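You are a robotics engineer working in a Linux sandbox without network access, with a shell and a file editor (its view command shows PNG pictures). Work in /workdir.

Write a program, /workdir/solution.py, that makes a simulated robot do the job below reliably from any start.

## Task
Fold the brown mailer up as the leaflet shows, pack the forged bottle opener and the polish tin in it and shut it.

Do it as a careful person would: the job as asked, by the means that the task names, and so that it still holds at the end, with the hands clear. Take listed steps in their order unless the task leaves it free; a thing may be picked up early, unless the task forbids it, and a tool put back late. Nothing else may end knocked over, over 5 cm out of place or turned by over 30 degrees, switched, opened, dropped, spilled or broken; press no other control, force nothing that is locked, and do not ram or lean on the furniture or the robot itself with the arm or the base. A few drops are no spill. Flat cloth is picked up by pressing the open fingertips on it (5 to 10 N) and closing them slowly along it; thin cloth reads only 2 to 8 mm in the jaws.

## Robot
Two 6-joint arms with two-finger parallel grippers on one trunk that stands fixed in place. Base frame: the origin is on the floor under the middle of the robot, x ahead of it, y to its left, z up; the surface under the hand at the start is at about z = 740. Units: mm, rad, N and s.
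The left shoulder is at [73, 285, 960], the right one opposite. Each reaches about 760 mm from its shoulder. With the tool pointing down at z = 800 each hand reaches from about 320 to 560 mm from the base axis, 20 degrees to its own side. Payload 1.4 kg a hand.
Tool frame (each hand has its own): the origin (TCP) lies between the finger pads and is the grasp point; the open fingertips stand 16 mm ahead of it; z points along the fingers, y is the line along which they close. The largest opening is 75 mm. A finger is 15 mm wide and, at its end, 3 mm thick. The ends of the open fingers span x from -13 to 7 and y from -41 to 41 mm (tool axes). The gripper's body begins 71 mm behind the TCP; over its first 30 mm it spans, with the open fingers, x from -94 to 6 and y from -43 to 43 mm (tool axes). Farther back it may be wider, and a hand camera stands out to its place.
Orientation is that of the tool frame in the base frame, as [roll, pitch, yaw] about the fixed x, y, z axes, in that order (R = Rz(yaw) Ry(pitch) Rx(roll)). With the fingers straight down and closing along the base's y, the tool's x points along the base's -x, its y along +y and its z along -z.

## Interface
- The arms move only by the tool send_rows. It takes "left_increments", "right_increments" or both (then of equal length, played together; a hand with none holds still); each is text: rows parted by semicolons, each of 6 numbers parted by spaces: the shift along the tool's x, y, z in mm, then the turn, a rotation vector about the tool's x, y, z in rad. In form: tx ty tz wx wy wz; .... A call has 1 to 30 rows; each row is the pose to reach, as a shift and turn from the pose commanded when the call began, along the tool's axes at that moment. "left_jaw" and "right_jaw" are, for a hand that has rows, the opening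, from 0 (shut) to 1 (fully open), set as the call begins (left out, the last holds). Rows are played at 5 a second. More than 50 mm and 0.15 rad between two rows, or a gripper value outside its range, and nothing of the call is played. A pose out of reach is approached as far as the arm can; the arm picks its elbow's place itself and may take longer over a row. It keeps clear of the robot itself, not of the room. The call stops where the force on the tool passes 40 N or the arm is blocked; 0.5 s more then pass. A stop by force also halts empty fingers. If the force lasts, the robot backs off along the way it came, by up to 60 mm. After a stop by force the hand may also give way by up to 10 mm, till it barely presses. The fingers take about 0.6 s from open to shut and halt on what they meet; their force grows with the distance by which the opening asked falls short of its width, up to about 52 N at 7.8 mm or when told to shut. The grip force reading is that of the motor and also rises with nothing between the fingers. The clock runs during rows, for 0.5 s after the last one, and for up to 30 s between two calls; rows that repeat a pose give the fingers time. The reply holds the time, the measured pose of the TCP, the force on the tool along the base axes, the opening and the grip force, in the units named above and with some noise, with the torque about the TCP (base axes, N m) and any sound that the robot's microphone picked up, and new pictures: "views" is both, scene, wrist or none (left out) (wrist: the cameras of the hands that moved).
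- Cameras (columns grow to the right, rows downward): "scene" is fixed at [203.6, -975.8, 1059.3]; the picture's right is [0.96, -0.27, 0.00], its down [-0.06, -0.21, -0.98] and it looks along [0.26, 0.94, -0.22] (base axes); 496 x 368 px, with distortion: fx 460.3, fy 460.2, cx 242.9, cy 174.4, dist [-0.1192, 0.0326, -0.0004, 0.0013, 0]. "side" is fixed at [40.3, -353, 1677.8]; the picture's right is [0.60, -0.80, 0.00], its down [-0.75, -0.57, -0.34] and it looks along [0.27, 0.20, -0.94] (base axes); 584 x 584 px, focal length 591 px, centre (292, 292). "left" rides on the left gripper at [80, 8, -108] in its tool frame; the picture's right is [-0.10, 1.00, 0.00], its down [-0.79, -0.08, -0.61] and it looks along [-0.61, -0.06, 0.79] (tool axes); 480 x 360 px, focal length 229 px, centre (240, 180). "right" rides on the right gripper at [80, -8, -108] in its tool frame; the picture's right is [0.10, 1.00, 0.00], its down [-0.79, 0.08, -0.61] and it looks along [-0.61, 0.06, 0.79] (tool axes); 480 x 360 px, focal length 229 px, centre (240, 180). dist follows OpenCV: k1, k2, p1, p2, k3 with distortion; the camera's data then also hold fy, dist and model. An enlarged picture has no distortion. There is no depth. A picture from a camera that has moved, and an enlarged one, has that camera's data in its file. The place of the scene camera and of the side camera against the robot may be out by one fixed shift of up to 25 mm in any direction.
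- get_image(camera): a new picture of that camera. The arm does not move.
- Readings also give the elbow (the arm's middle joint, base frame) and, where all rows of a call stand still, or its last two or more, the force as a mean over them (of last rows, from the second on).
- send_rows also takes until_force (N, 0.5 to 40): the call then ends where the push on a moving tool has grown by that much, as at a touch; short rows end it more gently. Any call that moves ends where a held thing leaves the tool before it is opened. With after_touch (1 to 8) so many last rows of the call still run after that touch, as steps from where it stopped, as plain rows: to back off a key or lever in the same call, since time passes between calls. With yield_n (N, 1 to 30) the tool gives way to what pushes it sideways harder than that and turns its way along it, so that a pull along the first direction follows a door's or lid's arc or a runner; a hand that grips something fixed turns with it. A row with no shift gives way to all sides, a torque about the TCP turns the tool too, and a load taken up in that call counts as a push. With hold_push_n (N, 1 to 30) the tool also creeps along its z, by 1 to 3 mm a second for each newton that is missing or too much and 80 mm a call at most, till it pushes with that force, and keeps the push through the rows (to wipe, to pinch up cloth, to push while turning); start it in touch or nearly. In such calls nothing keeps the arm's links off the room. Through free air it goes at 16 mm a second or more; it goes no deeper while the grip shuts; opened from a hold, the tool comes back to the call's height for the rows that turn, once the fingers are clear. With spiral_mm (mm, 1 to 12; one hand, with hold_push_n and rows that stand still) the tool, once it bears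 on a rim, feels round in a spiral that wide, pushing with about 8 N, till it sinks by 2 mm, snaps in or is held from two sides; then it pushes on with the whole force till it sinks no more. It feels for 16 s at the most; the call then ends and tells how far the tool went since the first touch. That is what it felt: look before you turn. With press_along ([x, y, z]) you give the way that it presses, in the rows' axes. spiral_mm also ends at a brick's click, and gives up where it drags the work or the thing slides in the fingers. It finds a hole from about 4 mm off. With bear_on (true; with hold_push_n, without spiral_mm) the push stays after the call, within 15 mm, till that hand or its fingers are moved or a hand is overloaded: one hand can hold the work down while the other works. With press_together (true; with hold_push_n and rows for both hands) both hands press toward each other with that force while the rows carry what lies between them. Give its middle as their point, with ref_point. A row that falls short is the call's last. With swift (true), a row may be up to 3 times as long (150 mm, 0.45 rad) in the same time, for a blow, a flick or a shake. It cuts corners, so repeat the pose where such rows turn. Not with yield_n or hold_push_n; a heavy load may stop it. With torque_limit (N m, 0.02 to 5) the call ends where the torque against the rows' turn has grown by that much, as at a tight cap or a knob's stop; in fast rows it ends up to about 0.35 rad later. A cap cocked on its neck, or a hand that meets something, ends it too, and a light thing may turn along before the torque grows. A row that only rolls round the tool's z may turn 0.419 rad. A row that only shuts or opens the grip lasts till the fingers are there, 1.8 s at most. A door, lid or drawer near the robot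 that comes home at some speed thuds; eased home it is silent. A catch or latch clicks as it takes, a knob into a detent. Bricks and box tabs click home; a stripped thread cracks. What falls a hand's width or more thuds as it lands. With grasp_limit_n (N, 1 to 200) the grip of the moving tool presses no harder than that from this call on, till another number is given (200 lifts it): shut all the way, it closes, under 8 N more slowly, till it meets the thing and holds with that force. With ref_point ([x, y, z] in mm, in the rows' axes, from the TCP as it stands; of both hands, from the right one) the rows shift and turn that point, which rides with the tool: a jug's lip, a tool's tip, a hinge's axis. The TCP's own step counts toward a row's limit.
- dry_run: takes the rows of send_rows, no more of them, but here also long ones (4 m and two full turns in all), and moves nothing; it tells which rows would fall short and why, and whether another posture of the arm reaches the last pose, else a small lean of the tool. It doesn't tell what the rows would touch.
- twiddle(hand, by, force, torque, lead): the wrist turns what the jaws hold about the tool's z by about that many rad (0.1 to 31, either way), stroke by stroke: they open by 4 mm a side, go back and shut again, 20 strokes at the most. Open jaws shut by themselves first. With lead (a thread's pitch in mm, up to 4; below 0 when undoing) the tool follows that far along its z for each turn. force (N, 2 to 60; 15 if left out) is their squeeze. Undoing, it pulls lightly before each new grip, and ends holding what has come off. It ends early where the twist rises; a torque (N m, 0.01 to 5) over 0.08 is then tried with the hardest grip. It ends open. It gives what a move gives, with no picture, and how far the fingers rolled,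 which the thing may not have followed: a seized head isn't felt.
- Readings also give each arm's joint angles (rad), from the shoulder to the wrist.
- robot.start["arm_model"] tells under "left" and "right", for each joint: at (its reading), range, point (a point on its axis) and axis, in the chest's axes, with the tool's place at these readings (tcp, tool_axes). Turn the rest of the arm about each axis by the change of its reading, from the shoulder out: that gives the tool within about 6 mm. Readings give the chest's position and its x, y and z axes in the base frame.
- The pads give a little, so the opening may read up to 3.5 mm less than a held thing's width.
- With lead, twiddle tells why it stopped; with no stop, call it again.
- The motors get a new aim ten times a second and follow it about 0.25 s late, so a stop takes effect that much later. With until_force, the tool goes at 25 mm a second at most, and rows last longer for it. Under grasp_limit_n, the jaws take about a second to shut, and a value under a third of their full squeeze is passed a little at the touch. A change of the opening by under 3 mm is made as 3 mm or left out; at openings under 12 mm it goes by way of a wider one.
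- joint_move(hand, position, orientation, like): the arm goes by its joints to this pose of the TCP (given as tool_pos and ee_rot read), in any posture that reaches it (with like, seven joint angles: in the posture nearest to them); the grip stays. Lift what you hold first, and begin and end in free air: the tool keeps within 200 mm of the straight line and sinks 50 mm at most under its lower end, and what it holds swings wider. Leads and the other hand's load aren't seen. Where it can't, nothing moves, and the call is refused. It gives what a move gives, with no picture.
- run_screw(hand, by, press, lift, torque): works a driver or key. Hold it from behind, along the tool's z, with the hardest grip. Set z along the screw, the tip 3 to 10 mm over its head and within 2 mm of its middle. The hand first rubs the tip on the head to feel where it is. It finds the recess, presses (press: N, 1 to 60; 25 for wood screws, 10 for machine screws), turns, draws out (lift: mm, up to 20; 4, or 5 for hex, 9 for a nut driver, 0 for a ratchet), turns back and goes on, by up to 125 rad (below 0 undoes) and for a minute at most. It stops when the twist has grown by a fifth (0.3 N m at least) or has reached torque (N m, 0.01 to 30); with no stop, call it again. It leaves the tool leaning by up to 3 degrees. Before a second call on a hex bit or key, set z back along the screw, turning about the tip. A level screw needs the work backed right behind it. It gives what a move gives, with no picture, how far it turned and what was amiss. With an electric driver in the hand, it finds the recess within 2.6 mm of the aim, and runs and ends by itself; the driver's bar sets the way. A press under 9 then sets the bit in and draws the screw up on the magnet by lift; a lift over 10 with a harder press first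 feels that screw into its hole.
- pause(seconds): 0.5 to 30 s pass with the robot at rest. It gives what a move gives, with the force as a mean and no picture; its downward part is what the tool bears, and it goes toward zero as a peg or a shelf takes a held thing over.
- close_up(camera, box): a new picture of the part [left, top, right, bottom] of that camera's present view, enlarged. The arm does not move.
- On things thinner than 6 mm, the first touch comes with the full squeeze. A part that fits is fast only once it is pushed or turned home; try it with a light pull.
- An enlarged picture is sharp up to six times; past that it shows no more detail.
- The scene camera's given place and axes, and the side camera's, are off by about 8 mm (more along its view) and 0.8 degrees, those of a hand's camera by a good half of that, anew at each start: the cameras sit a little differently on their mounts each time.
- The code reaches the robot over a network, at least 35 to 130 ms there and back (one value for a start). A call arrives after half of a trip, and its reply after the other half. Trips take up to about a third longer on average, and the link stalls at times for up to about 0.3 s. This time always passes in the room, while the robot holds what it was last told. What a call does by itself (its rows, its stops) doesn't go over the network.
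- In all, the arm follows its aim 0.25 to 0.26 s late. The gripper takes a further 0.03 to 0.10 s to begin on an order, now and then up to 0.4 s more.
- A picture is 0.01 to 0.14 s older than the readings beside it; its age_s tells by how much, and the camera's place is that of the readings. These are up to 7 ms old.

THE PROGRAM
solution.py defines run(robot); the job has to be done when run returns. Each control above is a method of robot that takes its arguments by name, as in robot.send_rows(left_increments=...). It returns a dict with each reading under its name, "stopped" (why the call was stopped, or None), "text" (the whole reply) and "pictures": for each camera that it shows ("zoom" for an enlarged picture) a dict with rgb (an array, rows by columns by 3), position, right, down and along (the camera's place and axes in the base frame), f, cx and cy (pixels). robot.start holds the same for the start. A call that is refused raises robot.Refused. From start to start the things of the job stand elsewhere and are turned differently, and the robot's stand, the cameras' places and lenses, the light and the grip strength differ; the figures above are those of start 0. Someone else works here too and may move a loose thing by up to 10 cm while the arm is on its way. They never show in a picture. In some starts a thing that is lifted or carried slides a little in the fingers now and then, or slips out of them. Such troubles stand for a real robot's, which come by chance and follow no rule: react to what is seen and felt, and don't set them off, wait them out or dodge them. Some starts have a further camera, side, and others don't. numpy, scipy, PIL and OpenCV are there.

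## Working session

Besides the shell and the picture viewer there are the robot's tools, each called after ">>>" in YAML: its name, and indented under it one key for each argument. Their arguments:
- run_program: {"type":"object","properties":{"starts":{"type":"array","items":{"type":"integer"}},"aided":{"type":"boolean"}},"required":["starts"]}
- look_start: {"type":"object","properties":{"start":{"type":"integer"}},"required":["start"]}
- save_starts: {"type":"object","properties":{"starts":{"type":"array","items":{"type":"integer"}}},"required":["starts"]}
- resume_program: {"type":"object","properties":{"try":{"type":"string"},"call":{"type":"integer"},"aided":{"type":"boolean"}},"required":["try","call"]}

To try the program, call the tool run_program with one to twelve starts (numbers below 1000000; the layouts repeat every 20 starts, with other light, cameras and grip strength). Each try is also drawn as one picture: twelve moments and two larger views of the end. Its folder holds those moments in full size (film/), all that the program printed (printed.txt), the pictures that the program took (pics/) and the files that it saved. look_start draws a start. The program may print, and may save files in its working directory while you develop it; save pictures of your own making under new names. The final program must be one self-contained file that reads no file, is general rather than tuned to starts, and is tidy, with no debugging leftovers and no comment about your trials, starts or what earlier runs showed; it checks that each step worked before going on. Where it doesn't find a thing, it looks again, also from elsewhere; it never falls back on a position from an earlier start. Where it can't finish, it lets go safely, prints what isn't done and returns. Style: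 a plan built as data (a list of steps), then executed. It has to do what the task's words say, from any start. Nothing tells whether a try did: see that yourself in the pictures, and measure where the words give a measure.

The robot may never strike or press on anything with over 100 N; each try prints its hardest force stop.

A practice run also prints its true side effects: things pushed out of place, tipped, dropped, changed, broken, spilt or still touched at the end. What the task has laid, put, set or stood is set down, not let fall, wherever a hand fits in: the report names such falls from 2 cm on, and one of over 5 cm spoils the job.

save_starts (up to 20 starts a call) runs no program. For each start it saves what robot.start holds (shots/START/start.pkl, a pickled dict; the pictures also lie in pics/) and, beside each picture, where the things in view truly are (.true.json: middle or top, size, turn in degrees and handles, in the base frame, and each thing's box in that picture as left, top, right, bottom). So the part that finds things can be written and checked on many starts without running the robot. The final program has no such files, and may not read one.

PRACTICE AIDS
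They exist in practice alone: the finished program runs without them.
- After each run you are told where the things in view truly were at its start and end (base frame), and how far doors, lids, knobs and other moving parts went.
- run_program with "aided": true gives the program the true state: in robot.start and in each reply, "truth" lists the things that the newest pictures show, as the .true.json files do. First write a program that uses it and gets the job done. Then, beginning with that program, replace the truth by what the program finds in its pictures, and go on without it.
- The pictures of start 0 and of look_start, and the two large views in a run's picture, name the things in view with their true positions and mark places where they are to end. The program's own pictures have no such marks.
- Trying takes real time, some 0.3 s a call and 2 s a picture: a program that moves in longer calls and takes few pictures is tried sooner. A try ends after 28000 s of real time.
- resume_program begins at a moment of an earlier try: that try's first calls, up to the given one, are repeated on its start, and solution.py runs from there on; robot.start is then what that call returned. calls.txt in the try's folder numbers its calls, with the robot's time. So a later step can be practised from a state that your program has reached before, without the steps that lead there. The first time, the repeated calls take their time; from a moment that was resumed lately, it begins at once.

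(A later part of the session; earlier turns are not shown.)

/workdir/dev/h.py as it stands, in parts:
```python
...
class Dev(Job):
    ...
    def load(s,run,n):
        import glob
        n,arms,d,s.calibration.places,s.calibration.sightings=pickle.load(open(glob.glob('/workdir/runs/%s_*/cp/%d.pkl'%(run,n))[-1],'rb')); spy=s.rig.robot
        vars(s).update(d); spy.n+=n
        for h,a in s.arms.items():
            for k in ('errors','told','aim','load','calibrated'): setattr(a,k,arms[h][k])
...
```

```bash
cd /workdir; cat src/h_awares.py src/c_wtrack.py
```

```text
# ---------------------------------------------------------------- the wares

Ware = namedtuple('Ware', 'hand width newtons half_length R place')
WARES = {'opener': Ware('right', 18, 200, 50, lean(10, -15, 0), (0, 22)),
         'tin': Ware('left', 49, 30, 0, lean(0, -20, 270), (0, -19))}
GRIP_HEIGHT, LOW_CARRY, HIGH_CARRY = 4.0, 20, 70
GRIP_LEANS = [(0, 0), (15, 0), (-15, 0), (0, 14), (0, -14), (15, 14), (15, -14), (28, 0), (-24, 0), (28, 14), (28, -14), (40, 0)]
PARKING = [(x, y) for y in (375, 430, 330) for x in (390, 450, 330, 270)]


def locate(job, name):
    """Looks for a ware from one place after another."""
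    hand = WARES[name].hand
    for place in WARE_SURVEY:
        for view in views_from(job, place, [hand]):
            found = find_ware(name, view, job.arms[hand].camera(view.q))
            if found:
                job.things[name] = min(found, key=lambda T: np.linalg.norm(T[:2, 3] - job.box[:2, 3]))
                return
    raise Failed(f'the {name} is not to be seen')


def grip_at(R, place, height=0.0, push=NO_PUSH):
    return tip(R, (place[0], place[1], TABLE_Z + GRIP_HEIGHT + height), push)


def hover(R, place):
    """Where the hand's camera sees the whole of a ware that it is about to take."""
    return shift(z=35) @ grip_at(R, place)[0] @ shift(x=15, z=-65)


def can_pose(arm, T):
    """Whether the arm reaches this pose with the hand clear of the table and of the robot's own plate."""
    points = apply(T, np.vstack(gripper_parts(0)[4:]))
    plate = np.hypot(np.maximum(points[:, 0] - 160, 0), np.maximum(points[:, 2] - 856, 0))
    return plate.min() > 25 and points[:, 2].min() > TABLE_Z + 9 and arm.joints_for(T) is not None


def can_take(arm, R, place):
    return all(can_pose(arm, T) for T in (grip_at(R, place)[0], grip_at(R, place, 35)[0], hover(R, place)))


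def bearing_of(R):
    return np.degrees(np.arctan2(R[1, 0], R[0, 0]))


def grips(job, name, lies, R):
    """The ways in which a hand that leans like R, turned about the upright, can take a ware: the easiest first."""
    arm, (x, y, yaw) = job.arms[WARES[name].hand], place_of(lies)
    bearings = (yaw, yaw + 180) if name == 'opener' else range(0, 360, 20)
    found = [turned for turned in (rz(bearing - bearing_of(R)) @ R for bearing in bearings)
             if can_take(arm, turned, (x, y))]
    return sorted(found, key=lambda turned: abs(arm.joints_for(grip_at(turned, (x, y))[0])[5]))


def route(arm, R, start, R_end, end):
    """A low way from one grip to another on which the hand only turns about the upright, or None."""
    short, s = wrap(bearing_of(R_end) - bearing_of(R)), np.linspace(0, 1, 13)
    early, late = np.minimum(2 * s, 1), np.maximum(2 * s - 1, 0)
    for turn in (short, short - 360 * np.sign(short)):
        for gone, turned in ((s, s), (early, late), (late, early)):
            way = [grip_at(rz(turn * t) @ R, start[:2] + g * (end[:2] - start[:2]), LOW_CARRY) for g, t in zip(gone, turned)]
            if all(can_pose(arm, T) for T, _ in way):
                return way
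    return None


def packing_way(job, name, lies, box):
    """The grip and the low way by which a ware gets beside the tray, or None."""
    ware = WARES[name]
    R_end, beside = box[:3, :3] @ ware.R, apply(box, (-205 * SIDE[ware.hand], -15, 0))
    ways = ((R, route(job.arms[ware.hand], R, lies[:3, 3], R_end, beside)) for R in grips(job, name, lies, R_end))
    return next((way for way in ways if way[1]), None)


def in_the_way(job, name, lies):
    """Whether a ware that lies there is in the way of the blank or the fingers."""
    start, way = place_of(job.box @ shift(*MIDDLE)), way_to_bench(job)
    work = [on_table(x, 0, -90) for x in np.linspace(job.bench[0, 3], job.far, 5)]
    swept = [on_table(*(start + way * (s, s, t))) @ shift(*-MIDDLE)
             for s in np.linspace(0, 1, 7) for t in np.linspace(0, 1, 2 + int(abs(way[2]) / 8))]
    fingers = [(u, v, 0) for u in (-255, 255) for v in (-40, 0, 40)]
    points = np.vstack([apply(box, FLAT_POINTS[::3]) for box in work + swept] + [apply(box, fingers) for box in work])
    along, across, _ = apply(inv(lies), points).T
    return np.hypot(np.maximum(np.abs(along) - WARES[name].half_length, 0), across).min() < 45


def parking_way(job, name, lies):
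    """The grip and the low way by which a ware gets to a free place from which it can be packed, or None."""
    ware = WARES[name]
    arm, tray = job.arms[ware.hand], on_table(job.far, 0, -90)
    places = (on_table(x, y * SIDE[ware.hand], place_of(lies)[2] + turn)
              for x, y in PARKING if x > job.front + 80 for turn in (0, 40, -40, 80, -80))
    for place in places:
        if not in_the_way(job, name, place) and packing_way(job, name, place, tray):
            for R in (R for along, across in GRIP_LEANS for R in grips(job, name, lies, lean(along, across, 0))):
                R_end = place[:3, :3] @ lies[:3, :3].T @ R
                way = can_take(arm, R_end, place[:2, 3]) and route(arm, R, lies[:3, 3], R_end, place[:3, 3])
                if way:
                    return R, way
    return None


def is_parked(job, name):
    lies = job.things[name]
    return not in_the_way(job, name, lies) and bool(packing_way(job, name, lies, on_table(job.far, 0, -90)))


def check_held(job, name):
    if abs(job.arms[WARES[name].hand].width - WARES[name].width) > 8:
        del job.things[name]
        raise Failed(f'the {name} is not in the hand')


def pick_up(job, name, plan_way):
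    """Hovers over a ware till it is seen where it was thought to be, takes it and carries it along the planned way."""
    ware, rig = WARES[name], job.rig
    hand, opening = ware.hand, min(75, ware.width + 35)
    for _ in range(4):
        lies = job.things[name]
        planned = plan_way(lies)
        if not planned:
            raise Failed(f'the {name} cannot be taken where it lies')
        rig.fly({hand: hover(planned[0], lies[:2, 3])}, {hand: 75}, rest=2, look=True, grasp_limit_n=200)
        found = [T for T in find_ware(name, rig.views()[0], job.arms[hand].camera())
                 if np.linalg.norm(T[:2, 3] - lies[:2, 3]) < 150]
        if not found:
            locate(job, name)
            continue
        job.things[name] = found[0]
        turn = wrap(place_of(found[0])[2] - place_of(lies)[2], 180) if name == 'opener' else 0
        if np.linalg.norm(found[0][:2, 3] - lies[:2, 3]) < 20 and abs(turn) < 12:
            break
    else:
        raise Failed(f'the {name} is not where it was seen')
    start = found[0][:2, 3]
    R, way = plan_way(found[0]) if name == 'opener' and abs(turn) > 2 else planned
    rig.move({hand: [grip_at(R, start, 35)]}, {hand: opening}, rest=0)
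    rig.move({hand: [grip_at(R, start)]}, step=15, rest=2)
    rig.move({hand: [grip_at(R, start)]}, {hand: 0}, rest=7, grasp_limit_n=ware.newtons)
    job.note('gripped', pt=apply(inv(job.box), (*start, 750)), size=300)
    check_held(job, name)
    rig.move({hand: [grip_at(R, start, LOW_CARRY)]}, step=10, rest=0)
    rig.move({hand: way[1:]}, rest=0)
    check_held(job, name)
    return way[-1][0][:3, :3]


def set_down(job, name, R, place, height):
    hand, rig = WARES[name].hand, job.rig
    rig.move({hand: [grip_at(R, place, height + 12)]}, step=12, rest=0)
    rig.move({hand: [grip_at(R, place, height), grip_at(R, place, height, -3 * UP)]}, step=5, rest=2)
    job.note('set', pt=apply(inv(job.box), (*place[:2], 750)), size=300)
    check_held(job, name)
    rig.move({hand: [grip_at(R, place, height)]}, {hand: WARES[name].width + 10}, rest=4, grasp_limit_n=200)
    rig.move({hand: [backed(grip_at(R, place, height), 35), shift(z=height) @ hover(R, place)]}, step=15, rest=2, look=True)
    return rig.views()[0]


def park(job, name):
    """Puts a ware aside, out of the way of the folding."""
    arm = job.arms[WARES[name].hand]
    R = pick_up(job, name, lambda lies: parking_way(job, name, lies))
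    view = set_down(job, name, R, apply(arm.tool(arm.aim), (0, 0, TIP)), 0)
    del job.things[name]
    for found in find_ware(name, view, arm.camera()):
        job.things[name] = found


def pack(job, name):
    ware = WARES[name]
    R = pick_up(job, name, lambda lies: packing_way(job, name, lies, job.box))
    beside, place = apply(job.box, (-205 * SIDE[ware.hand], -15, 0)), apply(job.box, (*ware.place, 0))
    job.rig.move({ware.hand: [grip_at(R, beside, HIGH_CARRY), grip_at(R, place, HIGH_CARRY)]}, rest=0)
    check_held(job, name)
    set_down(job, name, R, place, CARD)
    job.packed.add(name)


# ---------------------------------------------------------------- following the mailer

HINGES = list(PANELS)[1:]
MAP_U, MAP_V = np.meshgrid(np.arange(-215.0, 216), np.arange(-115.0, 271), indexing='ij')
PANEL_MAP = np.max([inside(panel[3], MAP_U, MAP_V) * (k + 1) for k, panel in enumerate(PANELS.values())], axis=0) - 1
EDGES = np.array([(k, *point, CARD / 2, *normal, 0) for k, panel in enumerate(PANELS.values())
                  for point, normal in zip(*edge_samples(panel[3], 6))])
EDGE_PANEL = EDGES[:, 0].astype(int)


def stacked_frames(angles):
    return np.array(list(panel_frames(angles).values()))


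def carried(frames, points):
    return np.einsum('nij,nj->ni', frames[:, :3, :3], points) + frames[:, :3, 3]


def first_hit(frames, eye, points):
    """How far along the ray from the eye to each point the nearest card lies: 1 at the point, inf for none."""
    eyes = np.einsum('kji,kj->ki', frames[:, :3, :3], eye - frames[:, :3, 3])[:, None]
    rays = (points - eye) @ frames[:, :3, :3]
    t = (CARD / 2 - eyes[..., 2]) / (rays[..., 2] + 1e-9)
    u, v = (np.clip(eyes[..., i] + t * rays[..., i] - grid[0, 0] + 0.5, 0, grid.shape[i] - 1).astype(int)
            for i, grid in enumerate((MAP_U, MAP_V)))
    return np.where((PANEL_MAP[u, v] == np.arange(len(frames))[:, None]) & (t > 0), t, np.inf).min(0)


class Contours:
    """The edges that a camera should see of the mailer: against the room (outer) or against other card."""

    def __init__(self, view, camera, frames):
        own, eye = frames[EDGE_PANEL], camera[:3, 3]
        points, normals, faces = carried(own, EDGES[:, 1:4]), np.einsum('nij,nj->ni', own[:, :3, :3], EDGES[:, 4:]), own[:, :3, 2]
        along, far = np.cross(faces, normals), np.linalg.norm(points - eye, axis=1)
        out = np.cross(along, points - eye)
        out *= (np.sign((out * normals).sum(1)) / (np.linalg.norm(out, axis=1) + 1e-9))[:, None]
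        lift = CARD / 2 * np.sign((out * faces).sum(1))[:, None]
        edge = points + lift * faces
        probe = edge + out * (far / 110)[:, None]
        beyond = (first_hit(frames, eye, probe) - 1) * (np.abs(((probe - eye) * faces).sum(1)) + 1e-9)
        before = (first_hit(frames, eye, points - normals) - 1) * far
        xy, depth = view.project(camera, edge)
        across = view.project(camera, edge + along)[0] - xy
        length = np.linalg.norm(across, axis=1) + 1e-9
        across = across[:, ::-1] * (1, -1) / length[:, None]
        across *= np.sign(((view.project(camera, edge + out)[0] - xy) * across).sum(1))[:, None]
        keep = (beyond > 7) & (before > -2) & (depth > 30) & np.isfinite(sample(view.brown, xy[None]))[0]
        self.view, self.panel, self.flat = view, EDGE_PANEL[keep], (EDGES[:, 1:4] + lift * UP)[keep]
        self.points, self.xy, self.across = edge[keep], xy[keep], across[keep]
        self.outer, self.weight = np.isinf(beyond[keep]), np.minimum(1.5 * length[keep], 1)

    def contrast(self, offsets):
        """How much each edge shows, 1 being plainly, when it is shifted outward by these numbers of pixels."""
        if not len(self.xy):
            return np.zeros((0, len(offsets)))

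        def sides(image, apart):
            return (sample(image, self.xy[:, None] + (offsets + s)[None, :, None] * self.across[:, None]) for s in (-apart, apart))

        (red_in, red_out), (light_in, light_out) = sides(self.view.red, 1.25), sides(self.view.light, 1.25)
        level = np.nan_to_num(light_in + light_out, nan=400).mean(1, keepdims=True) / 2
        change = np.hypot((red_in - red_out) / 0.06, (light_in - light_out) / 0.18) / level
        browner = np.subtract(*sides(self.view.brown, 3)) / 0.05
        return np.nan_to_num(change * np.where(self.outer[:, None], np.clip(browner, -0.3, 1), 1))

    def score(self):
        return self.weight @ (np.clip(self.contrast(np.array([-1.0, 0, 1])).max(1), -0.5, 1) - 0.5)

    def match(self, reach):
        """For each edge, how far out it shows best, and whether it shows at all."""
        offsets = np.arange(-reach - 1.5, reach + 1.51, 0.5)
        contrast = self.contrast(offsets)
        best = 3 + (np.minimum(contrast, 1 + 0.2 * contrast) * (1 - 0.3 * np.abs(offsets) / reach))[:, 3:-3].argmax(1)
        near = np.take_along_axis(contrast, best[:, None] + np.arange(-3, 4), 1)
        weights = np.maximum(near - 0.6 * near[:, 3:4], 0)
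        found = (near[:, 3] > 0.55) & (near[:, 3] >= near[:, ::6].max(1))
        return offsets[best] + weights @ np.arange(-1.5, 1.6, 0.5) / (weights.sum(1) + 1e-9), found


class Sighting:
    """The mailer's place and fold angles, fitted to some views from a first guess."""

    def __init__(self, views, cameras, box, angles, locked):
        self.views, self.cameras, self.box, self.angles, self.locked = views, cameras, box, dict(angles), locked
        self.expected = dict(angles)
        self.share, self.shown = 0.0, {}

    def contours(self, angles=None):
        frames = stacked_frames(angles or self.angles)
        return [Contours(view, inv(self.box) @ camera, frames) for view, camera in zip(self.views, self.cameras)]

    def search_place(self, far, turn):
        """Tries places within that far and turn of the guess."""
        step = far / 12
        x, y = (a.ravel() for a in np.meshgrid(*[np.linspace(-far, far, 25)] * 2))
        shifts, yaws = np.c_[x, y, 0 * x][:, None], np.linspace(-turn, turn, 13)
        scores = np.zeros((len(yaws), len(x))) - 0.01 * np.hypot(x, y) - 0.03 * np.abs(yaws)[:, None]
        for c, camera in zip(self.contours(), self.cameras):
            points, across = c.points[c.outer][::2], 0.5 * max(step, 4) * c.across[c.outer][::2]
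            for i, yaw in enumerate(yaws if len(points) else ()):
                xy = np.clip(c.view.project(inv(self.box) @ camera, points @ rz(yaw).T + shifts)[0], -99, 9999)
                drop = np.nan_to_num(sample(c.view.brown, xy - across) - sample(c.view.brown, xy + across))
                scores[i] += np.clip(drop / 0.08, -1, 1).sum(1)
        i, k = np.unravel_index(scores.argmax(), scores.shape)
        self.box = self.box @ pose(rz(yaws[i]), shifts[k, 0])

    def search_hinge(self, name):
        def score(deg):
            contours = self.contours({**self.angles, name: deg})
            return sum(c.score() for c in contours) - 0.03 * abs(deg - self.expected[name])
        most = 136 if name.endswith(('ear', 'wing', 'tuck')) else 101
        self.angles[name] = max([self.angles[name], *np.arange(-4.0, most, 4)], key=score)

    def refine(self, loose=(), reaches=(5, 4, 3, 2, 2)):
        """Gauss-Newton steps on the place, the angles and small corrections of the cameras."""
        play = [0.01 if name in self.locked else 15 if name in loose else 2 for name in HINGES]
        spread = np.r_[50, 50, 50, play, [1.5, 1.5, 1.5, 1, 1, 1] * len(self.views)]
        n, x, cameras = 3 + len(HINGES), np.zeros(len(spread)), self.cameras
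        box, first = self.box, np.array([self.angles[name] for name in HINGES])

        def state(x):
            return (box @ nudge([x[0], x[1], 0, 0, 0, x[2]]), dict(zip(HINGES, first + x[3:n])),
                    [camera @ nudge(y) for camera, y in zip(cameras, x[n:].reshape(-1, 6))])

        def shifts(x, contours):
            box, angles, cameras = state(x)
            frames = box @ stacked_frames(angles)
            return np.concatenate([((c.view.project(camera, carried(frames[c.panel], c.flat))[0] - c.xy) * c.across).sum(1)
                                   for c, camera in zip(contours, cameras)])

        for reach in reaches:
            contours = self.contours()
            offset, found = (np.concatenate(a) for a in zip(*(c.match(reach) for c in contours)))
            outer, weight = (np.concatenate([getattr(c, key) for c in contours]) for key in ('outer', 'weight'))
            J = np.array([shifts(x + 0.1 * e, contours) / 0.1 for e in np.eye(len(x))]).T
            step = np.zeros(len(x))
            for _ in range(5):
                trust = found * weight * np.where(outer, 1, 0.5) / (1 + ((offset - J @ step) / (reach / 3)) ** 2)
                step = np.linalg.solve(J.T * trust @ J + np.diag(spread ** -2.0), J.T @ (trust * offset) - x / spread ** 2)
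            x += step
            self.box, self.angles, self.cameras = state(x)
        self.cameras = cameras
        good, panel = found & (np.abs(offset - J @ step) < 1.2), np.concatenate([c.panel for c in contours])
        self.share = (weight * good)[outer].sum() / (weight[outer].sum() + 10)
        self.shown = {name: ((weight * good)[panel == k].sum(), weight[panel == k].sum()) for k, name in enumerate(PANELS)}

    def doubtful(self):
        """The hinges whose panels should show in the views but do not."""
        return [name for name in HINGES if name not in self.locked and self.shown[name][0] < 0.5 * self.shown[name][1] - 2]

    def fit(self, loose, far):
        if far:
            self.search_place(120, 30)
        self.search_place(24, 9)
        loose = [name for name in loose if name not in self.locked]
        for _ in range(2):
            self.refine(loose, (6, 4, 3))
            loose += [name for name in self.doubtful() if name not in loose and self.share > 0.5]
            for name in sorted(loose, key=HINGES.index):
                self.search_hinge(name)
        self.refine(loose)
        return self
```

```bash
cd /workdir; cat src/c_vision.py; cat dev/clear.py dev/shapes.py w/q.py dev/mock.py mk.sh last.sh
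```

```text
# ---------------------------------------------------------------- pictures

def camera_pose(picture):
    return pose(np.array([picture['right'], picture['down'], picture['along']]).T, picture['position'])


def sample(image, xy):
    """Image values at these pixels; NaN outside."""
    flat = xy.reshape(-1, xy.shape[-2], 2).astype(np.float32)
    values = cv2.remap(image, flat, None, cv2.INTER_LINEAR, borderMode=cv2.BORDER_CONSTANT, borderValue=np.nan)
    return values.reshape(xy.shape[:-1])


class View:
    """A hand camera's picture, with the arm's joint angles when it was taken."""

    def __init__(self, arm, picture):
        self.hand, self.q = arm.hand, arm.q
        self.f, self.centre = picture['f'], np.array([picture['cx'], picture['cy']]) - 0.5
        rgb = cv2.GaussianBlur(picture['rgb'].astype(np.float32), (0, 0), 0.8)
        r, g, b = np.moveaxis(rgb, -1, 0)
        self.light = np.where(self.hand_mask(arm, r.shape), np.nan, r + g + b + 30).astype(np.float32)
        self.brown, self.green = (r - b) / self.light, (2 * g - r - b) / self.light
        self.red = (self.brown - np.nanpercentile(self.brown, 30)) * self.light

    def hand_mask(self, arm, shape):
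        """The pixels that the gripper itself may cover."""
        mask, mount = np.zeros(shape, np.uint8), camera_mount(arm.hand) @ nudge(arm.errors[:6])
        for part in gripper_parts(arm.width)[:5]:
            hull = cv2.convexHull(self.project(mount, part)[0].round().astype(np.int32))
            cv2.fillConvexPoly(mask, hull, 1)
        return cv2.dilate(mask, disc(13 if arm.calibrated else 35)) > 0

    def project(self, camera, points):
        d = (points - camera[:3, 3]) @ camera[:3, :3]
        return self.f * d[..., :2] / np.maximum(d[..., 2:], 1) + self.centre, d[..., 2]

    def flatten(self, image, camera, points):
        """What the picture shows at these points of the room."""
        xy, depth = self.project(camera, points)
        return np.where(depth > 20, sample(image, np.clip(xy, -9, 9999)), np.nan)


def camera_mount(hand):
    s = SIDE[hand]
    axes = np.array([[-0.0974 * s, 0.9952, 0], [-0.787, -0.077 * s, -0.6122], [-0.6093, -0.0596 * s, 0.7907]])
    return pose(Rotation.from_matrix(axes.T).as_matrix(), (80, 8 * s, -108))


def gripper_parts(width):
    """Corner points of the gripper's convex parts in the tool frame: fingers, body, motor, camera."""
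    def slab(x0, x1, y0, y1, z):
        return [(x, y, z) for x in (x0, x1) for y in (y0, y1)]
    w = width / 2
    parts = []
    for s in (1, -1):
        tip, waist = slab(-7, 6.5, s * w, s * (w + 2.5), 16), slab(-28, 7, s * w, s * (w + 7.5), -7)
        parts += [tip + waist, waist + slab(-62, 7, s * w, s * (w + 27), -42) + slab(-75, 7, s * w, s * (w + 27), -62)]
    parts.append(slab(-94, 7, -46, 46, -58) + slab(-94, 7, -46, 46, -80))
    parts.append(slab(-92, -14, -31, 31, -80) + slab(-76, -14, -31, 31, -200))
    parts.append(slab(70, 102, -22, 22, -100) + slab(70, 102, -22, 22, -134))
    return [np.array(part, float) for part in parts]


def table_grid(step, height=0.0):
    x, y = np.meshgrid(np.arange(60, 820, step), np.arange(-600, 600, step), indexing='ij')
    return np.stack([x, y, np.full(x.shape, TABLE_Z + height)], -1)


def disc(size):
    return cv2.getStructuringElement(cv2.MORPH_ELLIPSE, (size, size))


def table_tint(brown):
    """Brownness of the bare table and of the card, from values that hold both."""
    values = brown[np.isfinite(brown)]
    table = np.percentile(values, 25)
    card = values[values > table + 0.06]
    return table, np.median(card) if len(card) > 50 else table + 0.1


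def search_blank(view, camera):
    """Rough place of the flat blank by its shape, and how well that fits."""
    step = 6
    grid = table_grid(step)
    brown = view.flatten(view.brown, camera, grid)
    if np.isfinite(brown).sum() < 1000:
        return None, 0.0
    table, card = table_tint(brown)
    vote = np.nan_to_num(np.clip((brown - (table + card) / 2) / (card - table) * 4, -1, 1)).astype(np.float32)
    vote = cv2.copyMakeBorder(vote, 50, 50, 50, 50, cv2.BORDER_CONSTANT, value=0)
    x, y = np.meshgrid(*[np.arange(-50, 51) * step] * 2, indexing='ij')
    shape = on_blank(x, y).astype(np.float32)
    shape = 1.8 * shape - 0.8 * cv2.dilate(shape, disc(13))
    best = (0.0, None)
    for yaw in range(-180, 180, 4):
        turned = cv2.warpAffine(shape, cv2.getRotationMatrix2D((50, 50), yaw, 1), (101, 101))
        _, score, _, (col, row) = cv2.minMaxLoc(cv2.matchTemplate(vote, turned, cv2.TM_CCORR))
        if score > best[0]:
            best = (score, on_table(*grid[row, col, :2], yaw))
    return best[1], best[0] / np.abs(shape).sum()


def find_edges(view, camera, points, normals, reach):
    """For outline points of card against the table, the nearest such edge in the picture."""
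    xy, depth = view.project(camera, points)
    along = view.project(camera, points + np.cross((0, 0, 1), normals))[0] - xy
    across = along[:, ::-1] * (1, -1) / (np.linalg.norm(along, axis=1)[:, None] + 1e-9)
    across *= np.sign(((view.project(camera, points + normals)[0] - xy) * across).sum(1))[:, None]
    offsets = np.arange(-reach - 3, reach + 3.01, 0.5)
    lines = np.clip(xy[:, None] + offsets[None, :, None] * across[:, None], -9, 9999)
    brown = sample(view.brown, lines)
    drop = brown[:, :-6] - brown[:, 6:]
    seen = (depth > 30) & np.isfinite(drop[:, len(offsets) // 2 - 3])
    drop, offsets, rows = np.nan_to_num(drop), offsets[3:-3], np.arange(len(xy))
    k = (drop * (1 - 0.3 * np.abs(offsets) / reach)).argmax(1)
    found = seen & (drop[rows, k] > 0.035) & (k > 2) & (k < len(offsets) - 3)
    k = np.clip(k, 3, len(offsets) - 4)
    weights = np.stack([np.maximum(drop[rows, k + j] - 0.6 * drop[rows, k], 0) for j in range(-3, 4)], 1)
    offset = offsets[k] + weights @ (np.arange(-3, 4) * 0.5) / (weights.sum(1) + 1e-9)
    return seen, found, xy + offset[:, None] * across, across


def fit_camera(view, camera, reach):
    """Pose of the camera in the flat blank's frame and the root of its information, or None."""
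    x = np.zeros(6)
    for span, scale in ((30, 8), (30, 6), (20, 4), (10, 2), (6, 1), (4, 0.5), (3, 0.5)):
        if span > reach:
            continue
        now = camera @ nudge(x)
        points = FLAT_POINTS.copy()
        points[:, 2] = np.where(((now[:3, 3] - points) * FLAT_NORMALS).sum(1) > 0, 0.8, CARD)
        seen, found, xy, across = find_edges(view, now, points, FLAT_NORMALS, span)
        if found.sum() < 40:
            return None
        points, xy, across = points[found], xy[found], across[found]
        fit = least_squares(lambda x: np.r_[((view.project(camera @ nudge(x), points)[0] - xy) * across).sum(1),
                                            x * scale / 30], x, loss='cauchy', f_scale=scale, max_nfev=15)
        x = fit.x
    good = (np.abs(fit.fun[:-6]) < 0.8).sum()
    if good < max(50, 0.7 * seen.sum()):
        return None
    spread = np.linalg.inv(fit.jac.T @ fit.jac) + 0.3 ** 2 * np.eye(6)
    return camera @ nudge(x), np.linalg.cholesky(np.linalg.inv(spread)).T


def blobs(mask, unseen, grid):
    """Middle, bearing, length, width and area of each patch in the mask that is wholly in view."""
    count, labels = cv2.connectedComponents(cv2.morphologyEx(mask.astype(np.uint8), cv2.MORPH_CLOSE, disc(3)))
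    cut = labels[cv2.dilate(unseen.astype(np.uint8), disc(3)) > 0]
    for k in np.setdiff1d(np.flatnonzero(np.bincount(labels.ravel(), minlength=count) > 150), np.r_[0, cut]):
        points = grid[labels == k][:, :2]
        mean = points.mean(0)
        axes = np.linalg.svd(points - mean, full_matrices=False)[2]
        low, high = np.percentile((points - mean) @ axes.T, (0.3, 99.7), axis=0)
        yield mean + axes[0] * (low[0] + high[0]) / 2, np.degrees(np.arctan2(*axes[0, ::-1])), *(high - low), 4 * len(points)


def find_ware(name, view, camera):
    """Places where the view shows the green tin or the dark, long opener."""
    grid = table_grid(2, 11)
    light, brown, green = (view.flatten(image, camera, grid) for image in (view.light, view.brown, view.green))
    unseen = np.isnan(light) | (np.linalg.norm(grid[..., :2] - camera[:2, 3], axis=-1) > 2 * (camera[2, 3] - TABLE_Z))
    if unseen.all():
        return []
    brown, green = brown - np.percentile(brown[~unseen], 30), green - np.median(green[~unseen])
    if name == 'tin':
        found = [b for b in blobs(green > 0.09, unseen, grid) if 42 < b[2] < 90 and 38 < b[3] < 64 and b[4] > 1200]
    else:
        ground = cv2.morphologyEx(np.nan_to_num(light), cv2.MORPH_CLOSE, disc(31))
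        dark = (light < 0.62 * ground) & (np.abs(brown) < 0.075) & (green < 0.06)
        found = [b for b in blobs(dark, unseen, grid) if 115 < b[2] < 170 and 22 < b[3] < 66 and 1700 < b[4] < 6500]
    return [on_table(*b[0], b[1]) for b in found]


"""Offline clearances: gripper against panels, table, plate and the other arm."""
from scipy.spatial import ConvexHull
exec(open('/workdir/dev/shapes.py').read())
def _pts():
    P={}
    for n,p in PANELS.items():
        o=np.array(p[3],float); u,v=np.meshgrid(np.arange(o[:,0].min(),o[:,0].max(),5),np.arange(o[:,1].min(),o[:,1].max(),5)); m=inside(p[3],u,v)
        q=np.vstack([np.c_[u[m],v[m]],edge_samples(p[3],3)[0],o]); P[n]=np.c_[q,np.full(len(q),1.5)]
    return P
_P=_pts(); _H={}; _C={}
def hulls(W):
    W=round(W)
    if W not in _H:
        parts=gripper_parts(W)+[np.array([(x,y,z) for x in (-14,72) for y in (-8,8) for z in (-96,-118)],float)]
        _H[W]=([ConvexHull(p).equations for p in parts],np.vstack(parts))
    return _H[W]
PARTN=['tip','finger','tip','finger','body','motor','camera','bracket']
def cloud(angles):
    k=tuple(sorted((a,round(b)) for a,b in angles.items()))
    if k not in _C:
        F=panel_frames(angles); _C[k]=(np.vstack([apply(F[n],p) for n,p in _P.items()]),np.concatenate([[n]*len(p) for n,p in _P.items()]))
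    return _C[k]
def clear(T,W,angles,skip=(),tips=True):
    """T: tool in the box frame. Least clearance to the panels, with names."""
    P,N=cloud(angles); m=~np.isin(N,skip) if skip else slice(None); p=apply(inv(T),P[m]); N=N[m]; best=(99,'','')
    for E,name in zip(hulls(W)[0],PARTN):
        if name=='tip' and not tips: continue
        d=(p@E[:,:3].T+E[:,3]).max(1)-1.5; i=d.argmin()
        if d[i]<best[0]: best=(round(d[i]),name,str(N[i]))
    V=hulls(W)[1]; w=apply(T,V[V[:,2]<0])[:,2].min()
    if w<best[0]: best=(round(w),'hand','table')
    return best
MU=np.diag([-1.,1,1,1]); MY=np.diag([1.,-1,1,1])
def own(h,T): return T if h=='left' else MU@T@MY
def hand_spheres(width):
    w=width/2; S=[]
    for s in (1,-1):
        S+=[(x,s*(w+1),13,3) for x in (-4,4)]+[(x,s*(w+3),0,4.5) for x in (-17,-7,3)]+[(x,s*(w+6),-17,7) for x in (-30,-15,0)]+[(x,s*(w+13),-42,13) for x in (-50,-28,-6)]
    S+=[(x,y,-69,11) for x in np.linspace(-83,-4,5) for y in np.linspace(-35,35,5)]
    S+=[(-44,0,z,32) for z in (-105,-135,-166)]
    S+=[(x,0,z,r) for x,z,r in ((0,-100,12),(25,-104,12),(50,-108,12),(72,-112,16),(90,-117,18))]
    return np.array(S,float)
def spheres(h,q,width):
    frames,axes,points=chain(h,q); T=frames[-1]@TOOL_ZERO; H=hand_spheres(width)
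    S=[np.c_[apply(T,H[:,:3]),H[:,3]]]
    for a,b,r,n in ((points[1],points[2],42,6),(points[2],apply(frames[2],(140,0,324)),42,3),(apply(frames[2],(140,0,324)),points[3],32,7),(points[3],points[4],38,3)):
        S.append(np.c_[np.linspace(a,b,n),np.full(n,r)])
    return np.vstack(S+[np.r_[apply(frames[3],(399,0,379)),30]])
def gap(A,B): return (np.linalg.norm(A[:,None,:3]-B[None,:,:3],axis=2)-A[:,None,3]-B[None,:,3]).min()
def plate_gap(S):
    S=S[S[:,2]<1960]
    return (np.hypot(np.maximum(S[:,0]-160,0),np.maximum(S[:,2]-856,0))-S[:,3]).min()
import runpy,pickle,sys,numpy as np
G=runpy.run_path('/workdir/solution.py'); globals().update({k:v for k,v in G.items() if not k.startswith('__')})
exec(open('/workdir/dev/clear.py').read())
ARM={h:Arm(h) for h in HANDS}
for h,a in ARM.items(): a.q=np.array([0.3,0.7,1.3,1.0,1.57,0.0])
def qq(h,X,g,side='left'):
    B=on_table(X,0,-90); T=B@g[0] if side=='left' else B@MIRROR_U@g[0]@MIRROR_Y
    t,short=ik(h,T,ARM[h].q,False); q=t-ARM[h].bend(gravity_torques(h,t),ARM[h].errors)
    return q,(joint_room(q) if short<.3 else -9)
def both_gap(X,gl,gr,wl=0,wr=0):
    a,b=qq('left',X,gl),qq('right',X,gr); A,Bq=spheres('left',a[0],wl),spheres('right',b[0],wr)
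    return round(gap(A,Bq)),round(a[1],2),round(b[1],2),round(min(plate_gap(A),plate_gap(Bq)))
"""Kinematic stand-in for the robot: lints a dev program for reach and clearances."""
import sys,pickle,glob,runpy,os,numpy as np
from scipy.spatial.transform import Rotation
G=runpy.run_path('/workdir/solution.py'); globals().update({k:v for k,v in G.items() if not k.startswith('__')})
exec(open('/workdir/dev/clear.py').read())
class Mock:
    is_mock=True
    class Refused(Exception): pass
    def __init__(s,r):
        s.q={h:np.delete(r[h+'_joint angles'],2) for h in HANDS}; s.T={h:fk(h,s.q[h]) for h in HANDS}; s.w={h:r[h+'_width'] for h in HANDS}; s.n=0; s.t=0; s.start=s.reply(); s.job=None
    def reply(s):
        r={'stopped':None,'text':'click','pictures':{},'t':s.t}
        for h in HANDS:
            r.update({h+'_tool_pos':s.T[h][:3,3],h+'_ee_rot':Rotation.from_matrix(s.T[h][:3,:3]).as_euler('xyz'),h+'_joint angles':np.insert(s.q[h],2,0),h+'_width':s.w[h],h+'_contact_force':[0,0,0],h+'_finger_force':0})
        return r
    def send_rows(s,**k):
        s.n+=1; rows={h:[np.array(x.split(),float) for x in k[h+'_increments'].split(';')] for h in HANDS if h+'_increments' in k}
        T0=dict(s.T); worst={}; job=s.job; f=sys._getframe()
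        while f and f.f_code.co_name!='play': f=f.f_back
        plan,first=f.f_locals['rows'],0; names=[]
        while f:
            if 'solution' in f.f_code.co_filename: names.append('%s:%d'%(f.f_code.co_name,f.f_lineno))
            f=f.f_back
        for h in rows:
            if h+'_jaw' in k: s.w[h]=k[h+'_jaw']*75
        for i in range(len(next(iter(rows.values())))):
            s.t+=.2; C={}
            for h in rows:
                T=T0[h]@pose(rotv(rows[h][i][3:]),rows[h][i][:3]); d=inv(s.T[h])@T
                if np.linalg.norm(d[:3,3])>50 or np.linalg.norm(logr(d[:3,:3]))>.15: print(s.n,'ROW TOO LONG',h,i)
                s.T[h]=T; q,e=ik(h,T,s.q[h]); s.q[h]=plan[h][first+i][0]
                if e>1: worst['reach '+h]=-round(e)
                if job.box is not None and not getattr(job,'blind',0):
                    c=clear(inv(job.box)@job.arms[h].tool(s.q[h]),s.w[h],job.angles,tips=False)
                    if c[0]<4: key='%s %s/%s'%(h[0],c[1],c[2]); worst[key]=min(worst.get(key,99),c[0])
            S={h:spheres(h,ik(h,s.T[h],s.q[h])[0],s.w[h]) for h in HANDS}
            for name,d in [('arms',gap(S['left'],S['right']))]+[('plate '+h,plate_gap(S[h])) for h in rows]:
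                if d<(24 if name=='arms' else 8): worst[name]=min(worst.get(name,99),round(d))
        s.t+=.6
        if worst: print([n for n in names if n.split(':')[0] not in('play','move','fly','do','main','run','move_both','fly_both')],job.label[-1:],worst)
        return s.reply()
    def __getattr__(s,n): return lambda **k:s.reply()
d=sorted(glob.glob('/workdir/runs/%s*'%sys.argv[1]))[-1]; L=pickle.load(open(d+'/log.pkl','rb'))
os.makedirs('/tmp/m',exist_ok=True); os.chdir('/tmp/m')
if os.path.exists('say.txt'): os.remove('say.txt')
i=int(sys.argv[2]) if len(sys.argv)>2 else -1
while 'left_joint angles' not in L[i][2]: i-=1
m=Mock(L[i][2]); ARGS=sys.argv[3:]; run.__globals__['ARGS']=ARGS
_b=G['begin']
def begin2(robot):
    job=_b(robot); load=job.load
    def load2(p):
        load(p)
        for h,a in job.arms.items(): m.T[h]=a.told; m.q[h]=a.aim
        job.rig.take(m.reply())
    job.load=load2; return job
run.__globals__['begin']=begin2; run.__globals__['holding']=lambda *a:True
run(m)
print('ok',m.n,'calls',round(m.t),'s',[l for l in open('say.txt') if 'FAILED' in l] if os.path.exists('say.txt') else '')
#!/bin/bash
cd /workdir; cat src/[a-h]_*.py dev/h.py "$@" > solution.py; python3 -c "import ast;ast.parse(open('solution.py').read())"
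#!/bin/bash
cd /workdir; d=$(ls -d runs/${1}* | tail -1); echo $d; sed -E 's/[LR]front ear (89|90), //g;s/[LR]back ear (89|90),? ?//g;s/[LR]outer (89|90), //g;s/[LR]inner 9[0-9], //g;s/[LR]rim (8[0-9]|9[0-3]),? ?//g' $d/say.txt | cut -c1-330; tail -5 $d/printed.txt 2>/dev/null
```

```bash
cd /workdir; cat lg.py sheet.py; ls runs/074_start3 runs/074_start3/film
```

```text
import pickle,sys,glob,numpy as np
d=sorted(glob.glob('/workdir/runs/%s*'%sys.argv[1]))[-1]; L=pickle.load(open(d+'/log.pkl','rb'))
last=int(open(d+'/calls.txt').read().split('\n')[-2].split()[0]); o=last-(len(L)-1)
H=sys.argv[4:] or ['left','right']
for i,(n,k,r,t) in enumerate(L):
    if int(sys.argv[2])<=i+o<=int(sys.argv[3]) and 'left_width' in r:
        print(i+o,n[:4],*['%s%s F%s w%.1f'%(h[0],np.round(r[h+'_tool_pos']).astype(int).tolist(),np.round(r[h+'_contact_force']).astype(int).tolist(),r[h+'_width']) for h in H])
import sys,pickle,glob,cv2,numpy as np
def sheet(run,cols=4,sel=None,w=470,cams=None):
    d=sorted(glob.glob('/workdir/runs/%s*'%run))[-1]; L=pickle.load(open(d+'/log.pkl','rb')); ims=[]
    for i,(n,k,r,tag) in enumerate(L):
        if i==0: continue
        for c,p in (r.get('pictures') or {}).items():
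            if cams and c not in cams: continue
            im=p['rgb'][:,:,::-1].astype('f4'); im=np.clip(im*125/im.mean()*.85,0,255).astype('u1'); s=w/im.shape[1]; im=cv2.resize(im,None,fx=s,fy=s,interpolation=cv2.INTER_AREA)
            H=int(w*.75); o=np.zeros((H,w,3),'u1'); a=max(0,(im.shape[0]-H)//2); im=im[a:a+H]; o[:im.shape[0],:im.shape[1]]=im[:,:w]
            cv2.putText(o,'%d %s'%(len(ims),tag),(3,14),0,.5,(0,255,255),1); ims.append(o)
    print(d,len(ims))
    if sel: ims=[ims[i] for i in sel if -len(ims)<=i<len(ims)]
    while len(ims)%cols: ims.append(ims[0]*0)
    cv2.imwrite('/workdir/w/o.png',np.vstack([np.hstack(ims[i:i+cols]) for i in range(0,len(ims),cols)]))
if __name__=='__main__':
    a=sys.argv; sheet(a[1],int(a[2]) if len(a)>2 else 4,list(eval(a[3])) if len(a)>3 and a[3] else None,int(a[4]) if len(a)>4 else 400,a[5].split(',') if len(a)>5 else None)
runs/074_start3:
calls.txt
cp
film
film.png
log.pkl
looks.pkl
pics
printed.txt
say.txt
solution.py

runs/074_start3/film:
00_0s.png
01_38s.png
02_62s.png
03_100s.png
04_144s.png
05_181s.png
06_253s.png
07_324s.png
08_459s.png
09_639s.png
10_710s.png
11_810s.png
```

```bash
cd /workdir; sed -i "s#'/workdir/runs/%s_\*/cp/%d.pkl'%(run,n)#'/workdir/runs/%s*/cp/%d.pkl'%(run,n)#" dev/h.py; python3 lg.py 074_start14 174 184; python3 lg.py 074_start3 156 170;  python3 lg.py 074_start6 190 204
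```

```text
174 send l[341, 225, 960] F[3, 0, 1] w74.9 r[336, -250, 961] F[2, 0, 1] w74.9
175 send l[341, 225, 960] F[2, 0, 1] w74.9 r[433, -99, 872] F[0, -1, 2] w43.9
176 send l[341, 225, 960] F[1, 0, 0] w74.9 r[445, -98, 802] F[-1, 0, 1] w43.9
177 send l[341, 225, 960] F[1, 0, 1] w74.9 r[446, -98, 800] F[0, -1, 2] w2.2
178 send l[341, 225, 960] F[1, 0, 0] w74.9 r[456, -98, 799] F[-2, -1, 6] w2.2
179 send l[292, 25, 838] F[0, -1, 1] w50.0 r[456, -98, 799] F[-2, -1, 7] w2.2
180 send l[296, 33, 774] F[-18, 8, 24] w50.0 r[457, -98, 799] F[-2, 0, 8] w2.2
181 send l[296, 32, 774] F[-17, 7, 24] w50.0 r[452, -97, 801] F[5, 2, 5] w2.2
182 send l[297, 31, 775] F[0, -2, 2] w50.0 r[452, -97, 801] F[0, 0, 0] w40.0
183 send l[300, 31, 777] F[-3, 1, 8] w58.0 r[452, -97, 801] F[-1, 0, 0] w40.0
184 send l[266, 54, 860] F[0, -1, -2] w65.9 r[452, -97, 801] F[1, 0, 0] w40.0
156 send l[341, 230, 960] F[2, 0, 1] w75.0 r[345, -238, 960] F[2, 0, 1] w75.0
157 send l[341, 230, 960] F[1, -1, 1] w75.0 r[428, -92, 868] F[3, 1, 0] w43.9
158 send l[341, 230, 960] F[2, 0, 0] w75.0 r[444, -92, 798] F[-2, 0, 2] w43.9
159 send l[341, 230, 960] F[2, 0, 0] w75.0 r[444, -92, 798] F[1, 0, 0] w2.1
160 send l[341, 230, 960] F[1, 0, -1] w75.0 r[455, -93, 798] F[-4, -1, 2] w2.1
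161 send l[306, 48, 834] F[0, 0, 2] w49.9 r[455, -93, 798] F[-3, -1, 3] w2.1
162 send l[320, 47, 773] F[-2, 1, 2] w49.9 r[455, -93, 798] F[-3, -1, 3] w2.1
163 send l[320, 47, 773] F[-1, 1, 1] w49.9 r[450, -92, 799] F[3, 1, -2] w2.1
164 send l[320, 47, 773] F[0, 2, 2] w49.9 r[450, -93, 798] F[0, 0, 0] w40.0
165 send l[320, 47, 773] F[-2, 0, 1] w49.9 r[430, -90, 868] F[3, 2, -1] w40.0
166 send l[320, 47, 773] F[-1, 0, 1] w49.9 r[401, -56, 860] F[3, 2, -1] w0.0
167 send l[320, 47, 773] F[-1, -1, 1] w49.9 r[412, -16, 772] F[-1, 0, 2] w0.0
168 send l[322, 48, 776] F[0, 0, -4] w50.1 r[410, -18, 757] F[1, -1, 22] w0.0
169 send l[388, 58, 782] F[0, 1, 0] w49.9 r[416, -17, 758] F[2, 0, 20] w0.0
170 paus l[388, 58, 781] F[0, 0, 1] w49.9 r[416, -17, 758] F[1, 0, 20] w0.0
190 send l[334, 241, 963] F[2, 0, 1] w75.0 r[330, -230, 957] F[2, 0, 1] w75.0
191 send l[334, 241, 963] F[2, 0, 1] w75.0 r[423, -91, 870] F[-4, -4, 0] w43.9
192 send l[334, 241, 963] F[1, 0, 1] w75.0 r[437, -92, 800] F[0, 0, 1] w43.9
193 send l[334, 241, 963] F[2, 1, 0] w75.0 r[437, -92, 800] F[0, 0, 2] w2.1
194 send l[334, 241, 963] F[1, 0, 0] w75.0 r[448, -92, 803] F[-3, -2, 4] w2.1
195 send l[284, 46, 841] F[2, -2, 0] w49.9 r[448, -92, 803] F[-2, -1, 4] w2.1
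196 send l[300, 47, 781] F[-1, 1, 1] w49.9 r[448, -92, 803] F[-2, -1, 4] w2.1
197 send l[300, 47, 781] F[-1, 1, 0] w49.9 r[443, -91, 802] F[4, 2, 3] w2.1
198 send l[300, 47, 781] F[-1, 1, 1] w49.9 r[444, -91, 802] F[0, 0, 0] w40.0
199 send l[300, 47, 781] F[0, 0, 1] w49.9 r[424, -91, 869] F[4, 2, -1] w40.0
200 send l[300, 47, 781] F[-1, 0, 1] w49.9 r[389, -55, 855] F[3, 3, 0] w0.0
201 send l[300, 47, 781] F[-1, 1, 1] w49.9 r[401, -16, 767] F[-1, 0, 1] w0.0
202 send l[302, 45, 782] F[-2, 0, -3] w50.4 r[400, -19, 751] F[0, 1, 17] w0.0
203 send l[355, 59, 781] F[-3, 1, 0] w50.1 r[407, -20, 751] F[1, 0, 15] w0.0
204 paus l[356, 59, 780] F[-3, -1, 1] w50.1 r[407, -20, 751] F[1, 0, 16] w0.0
```

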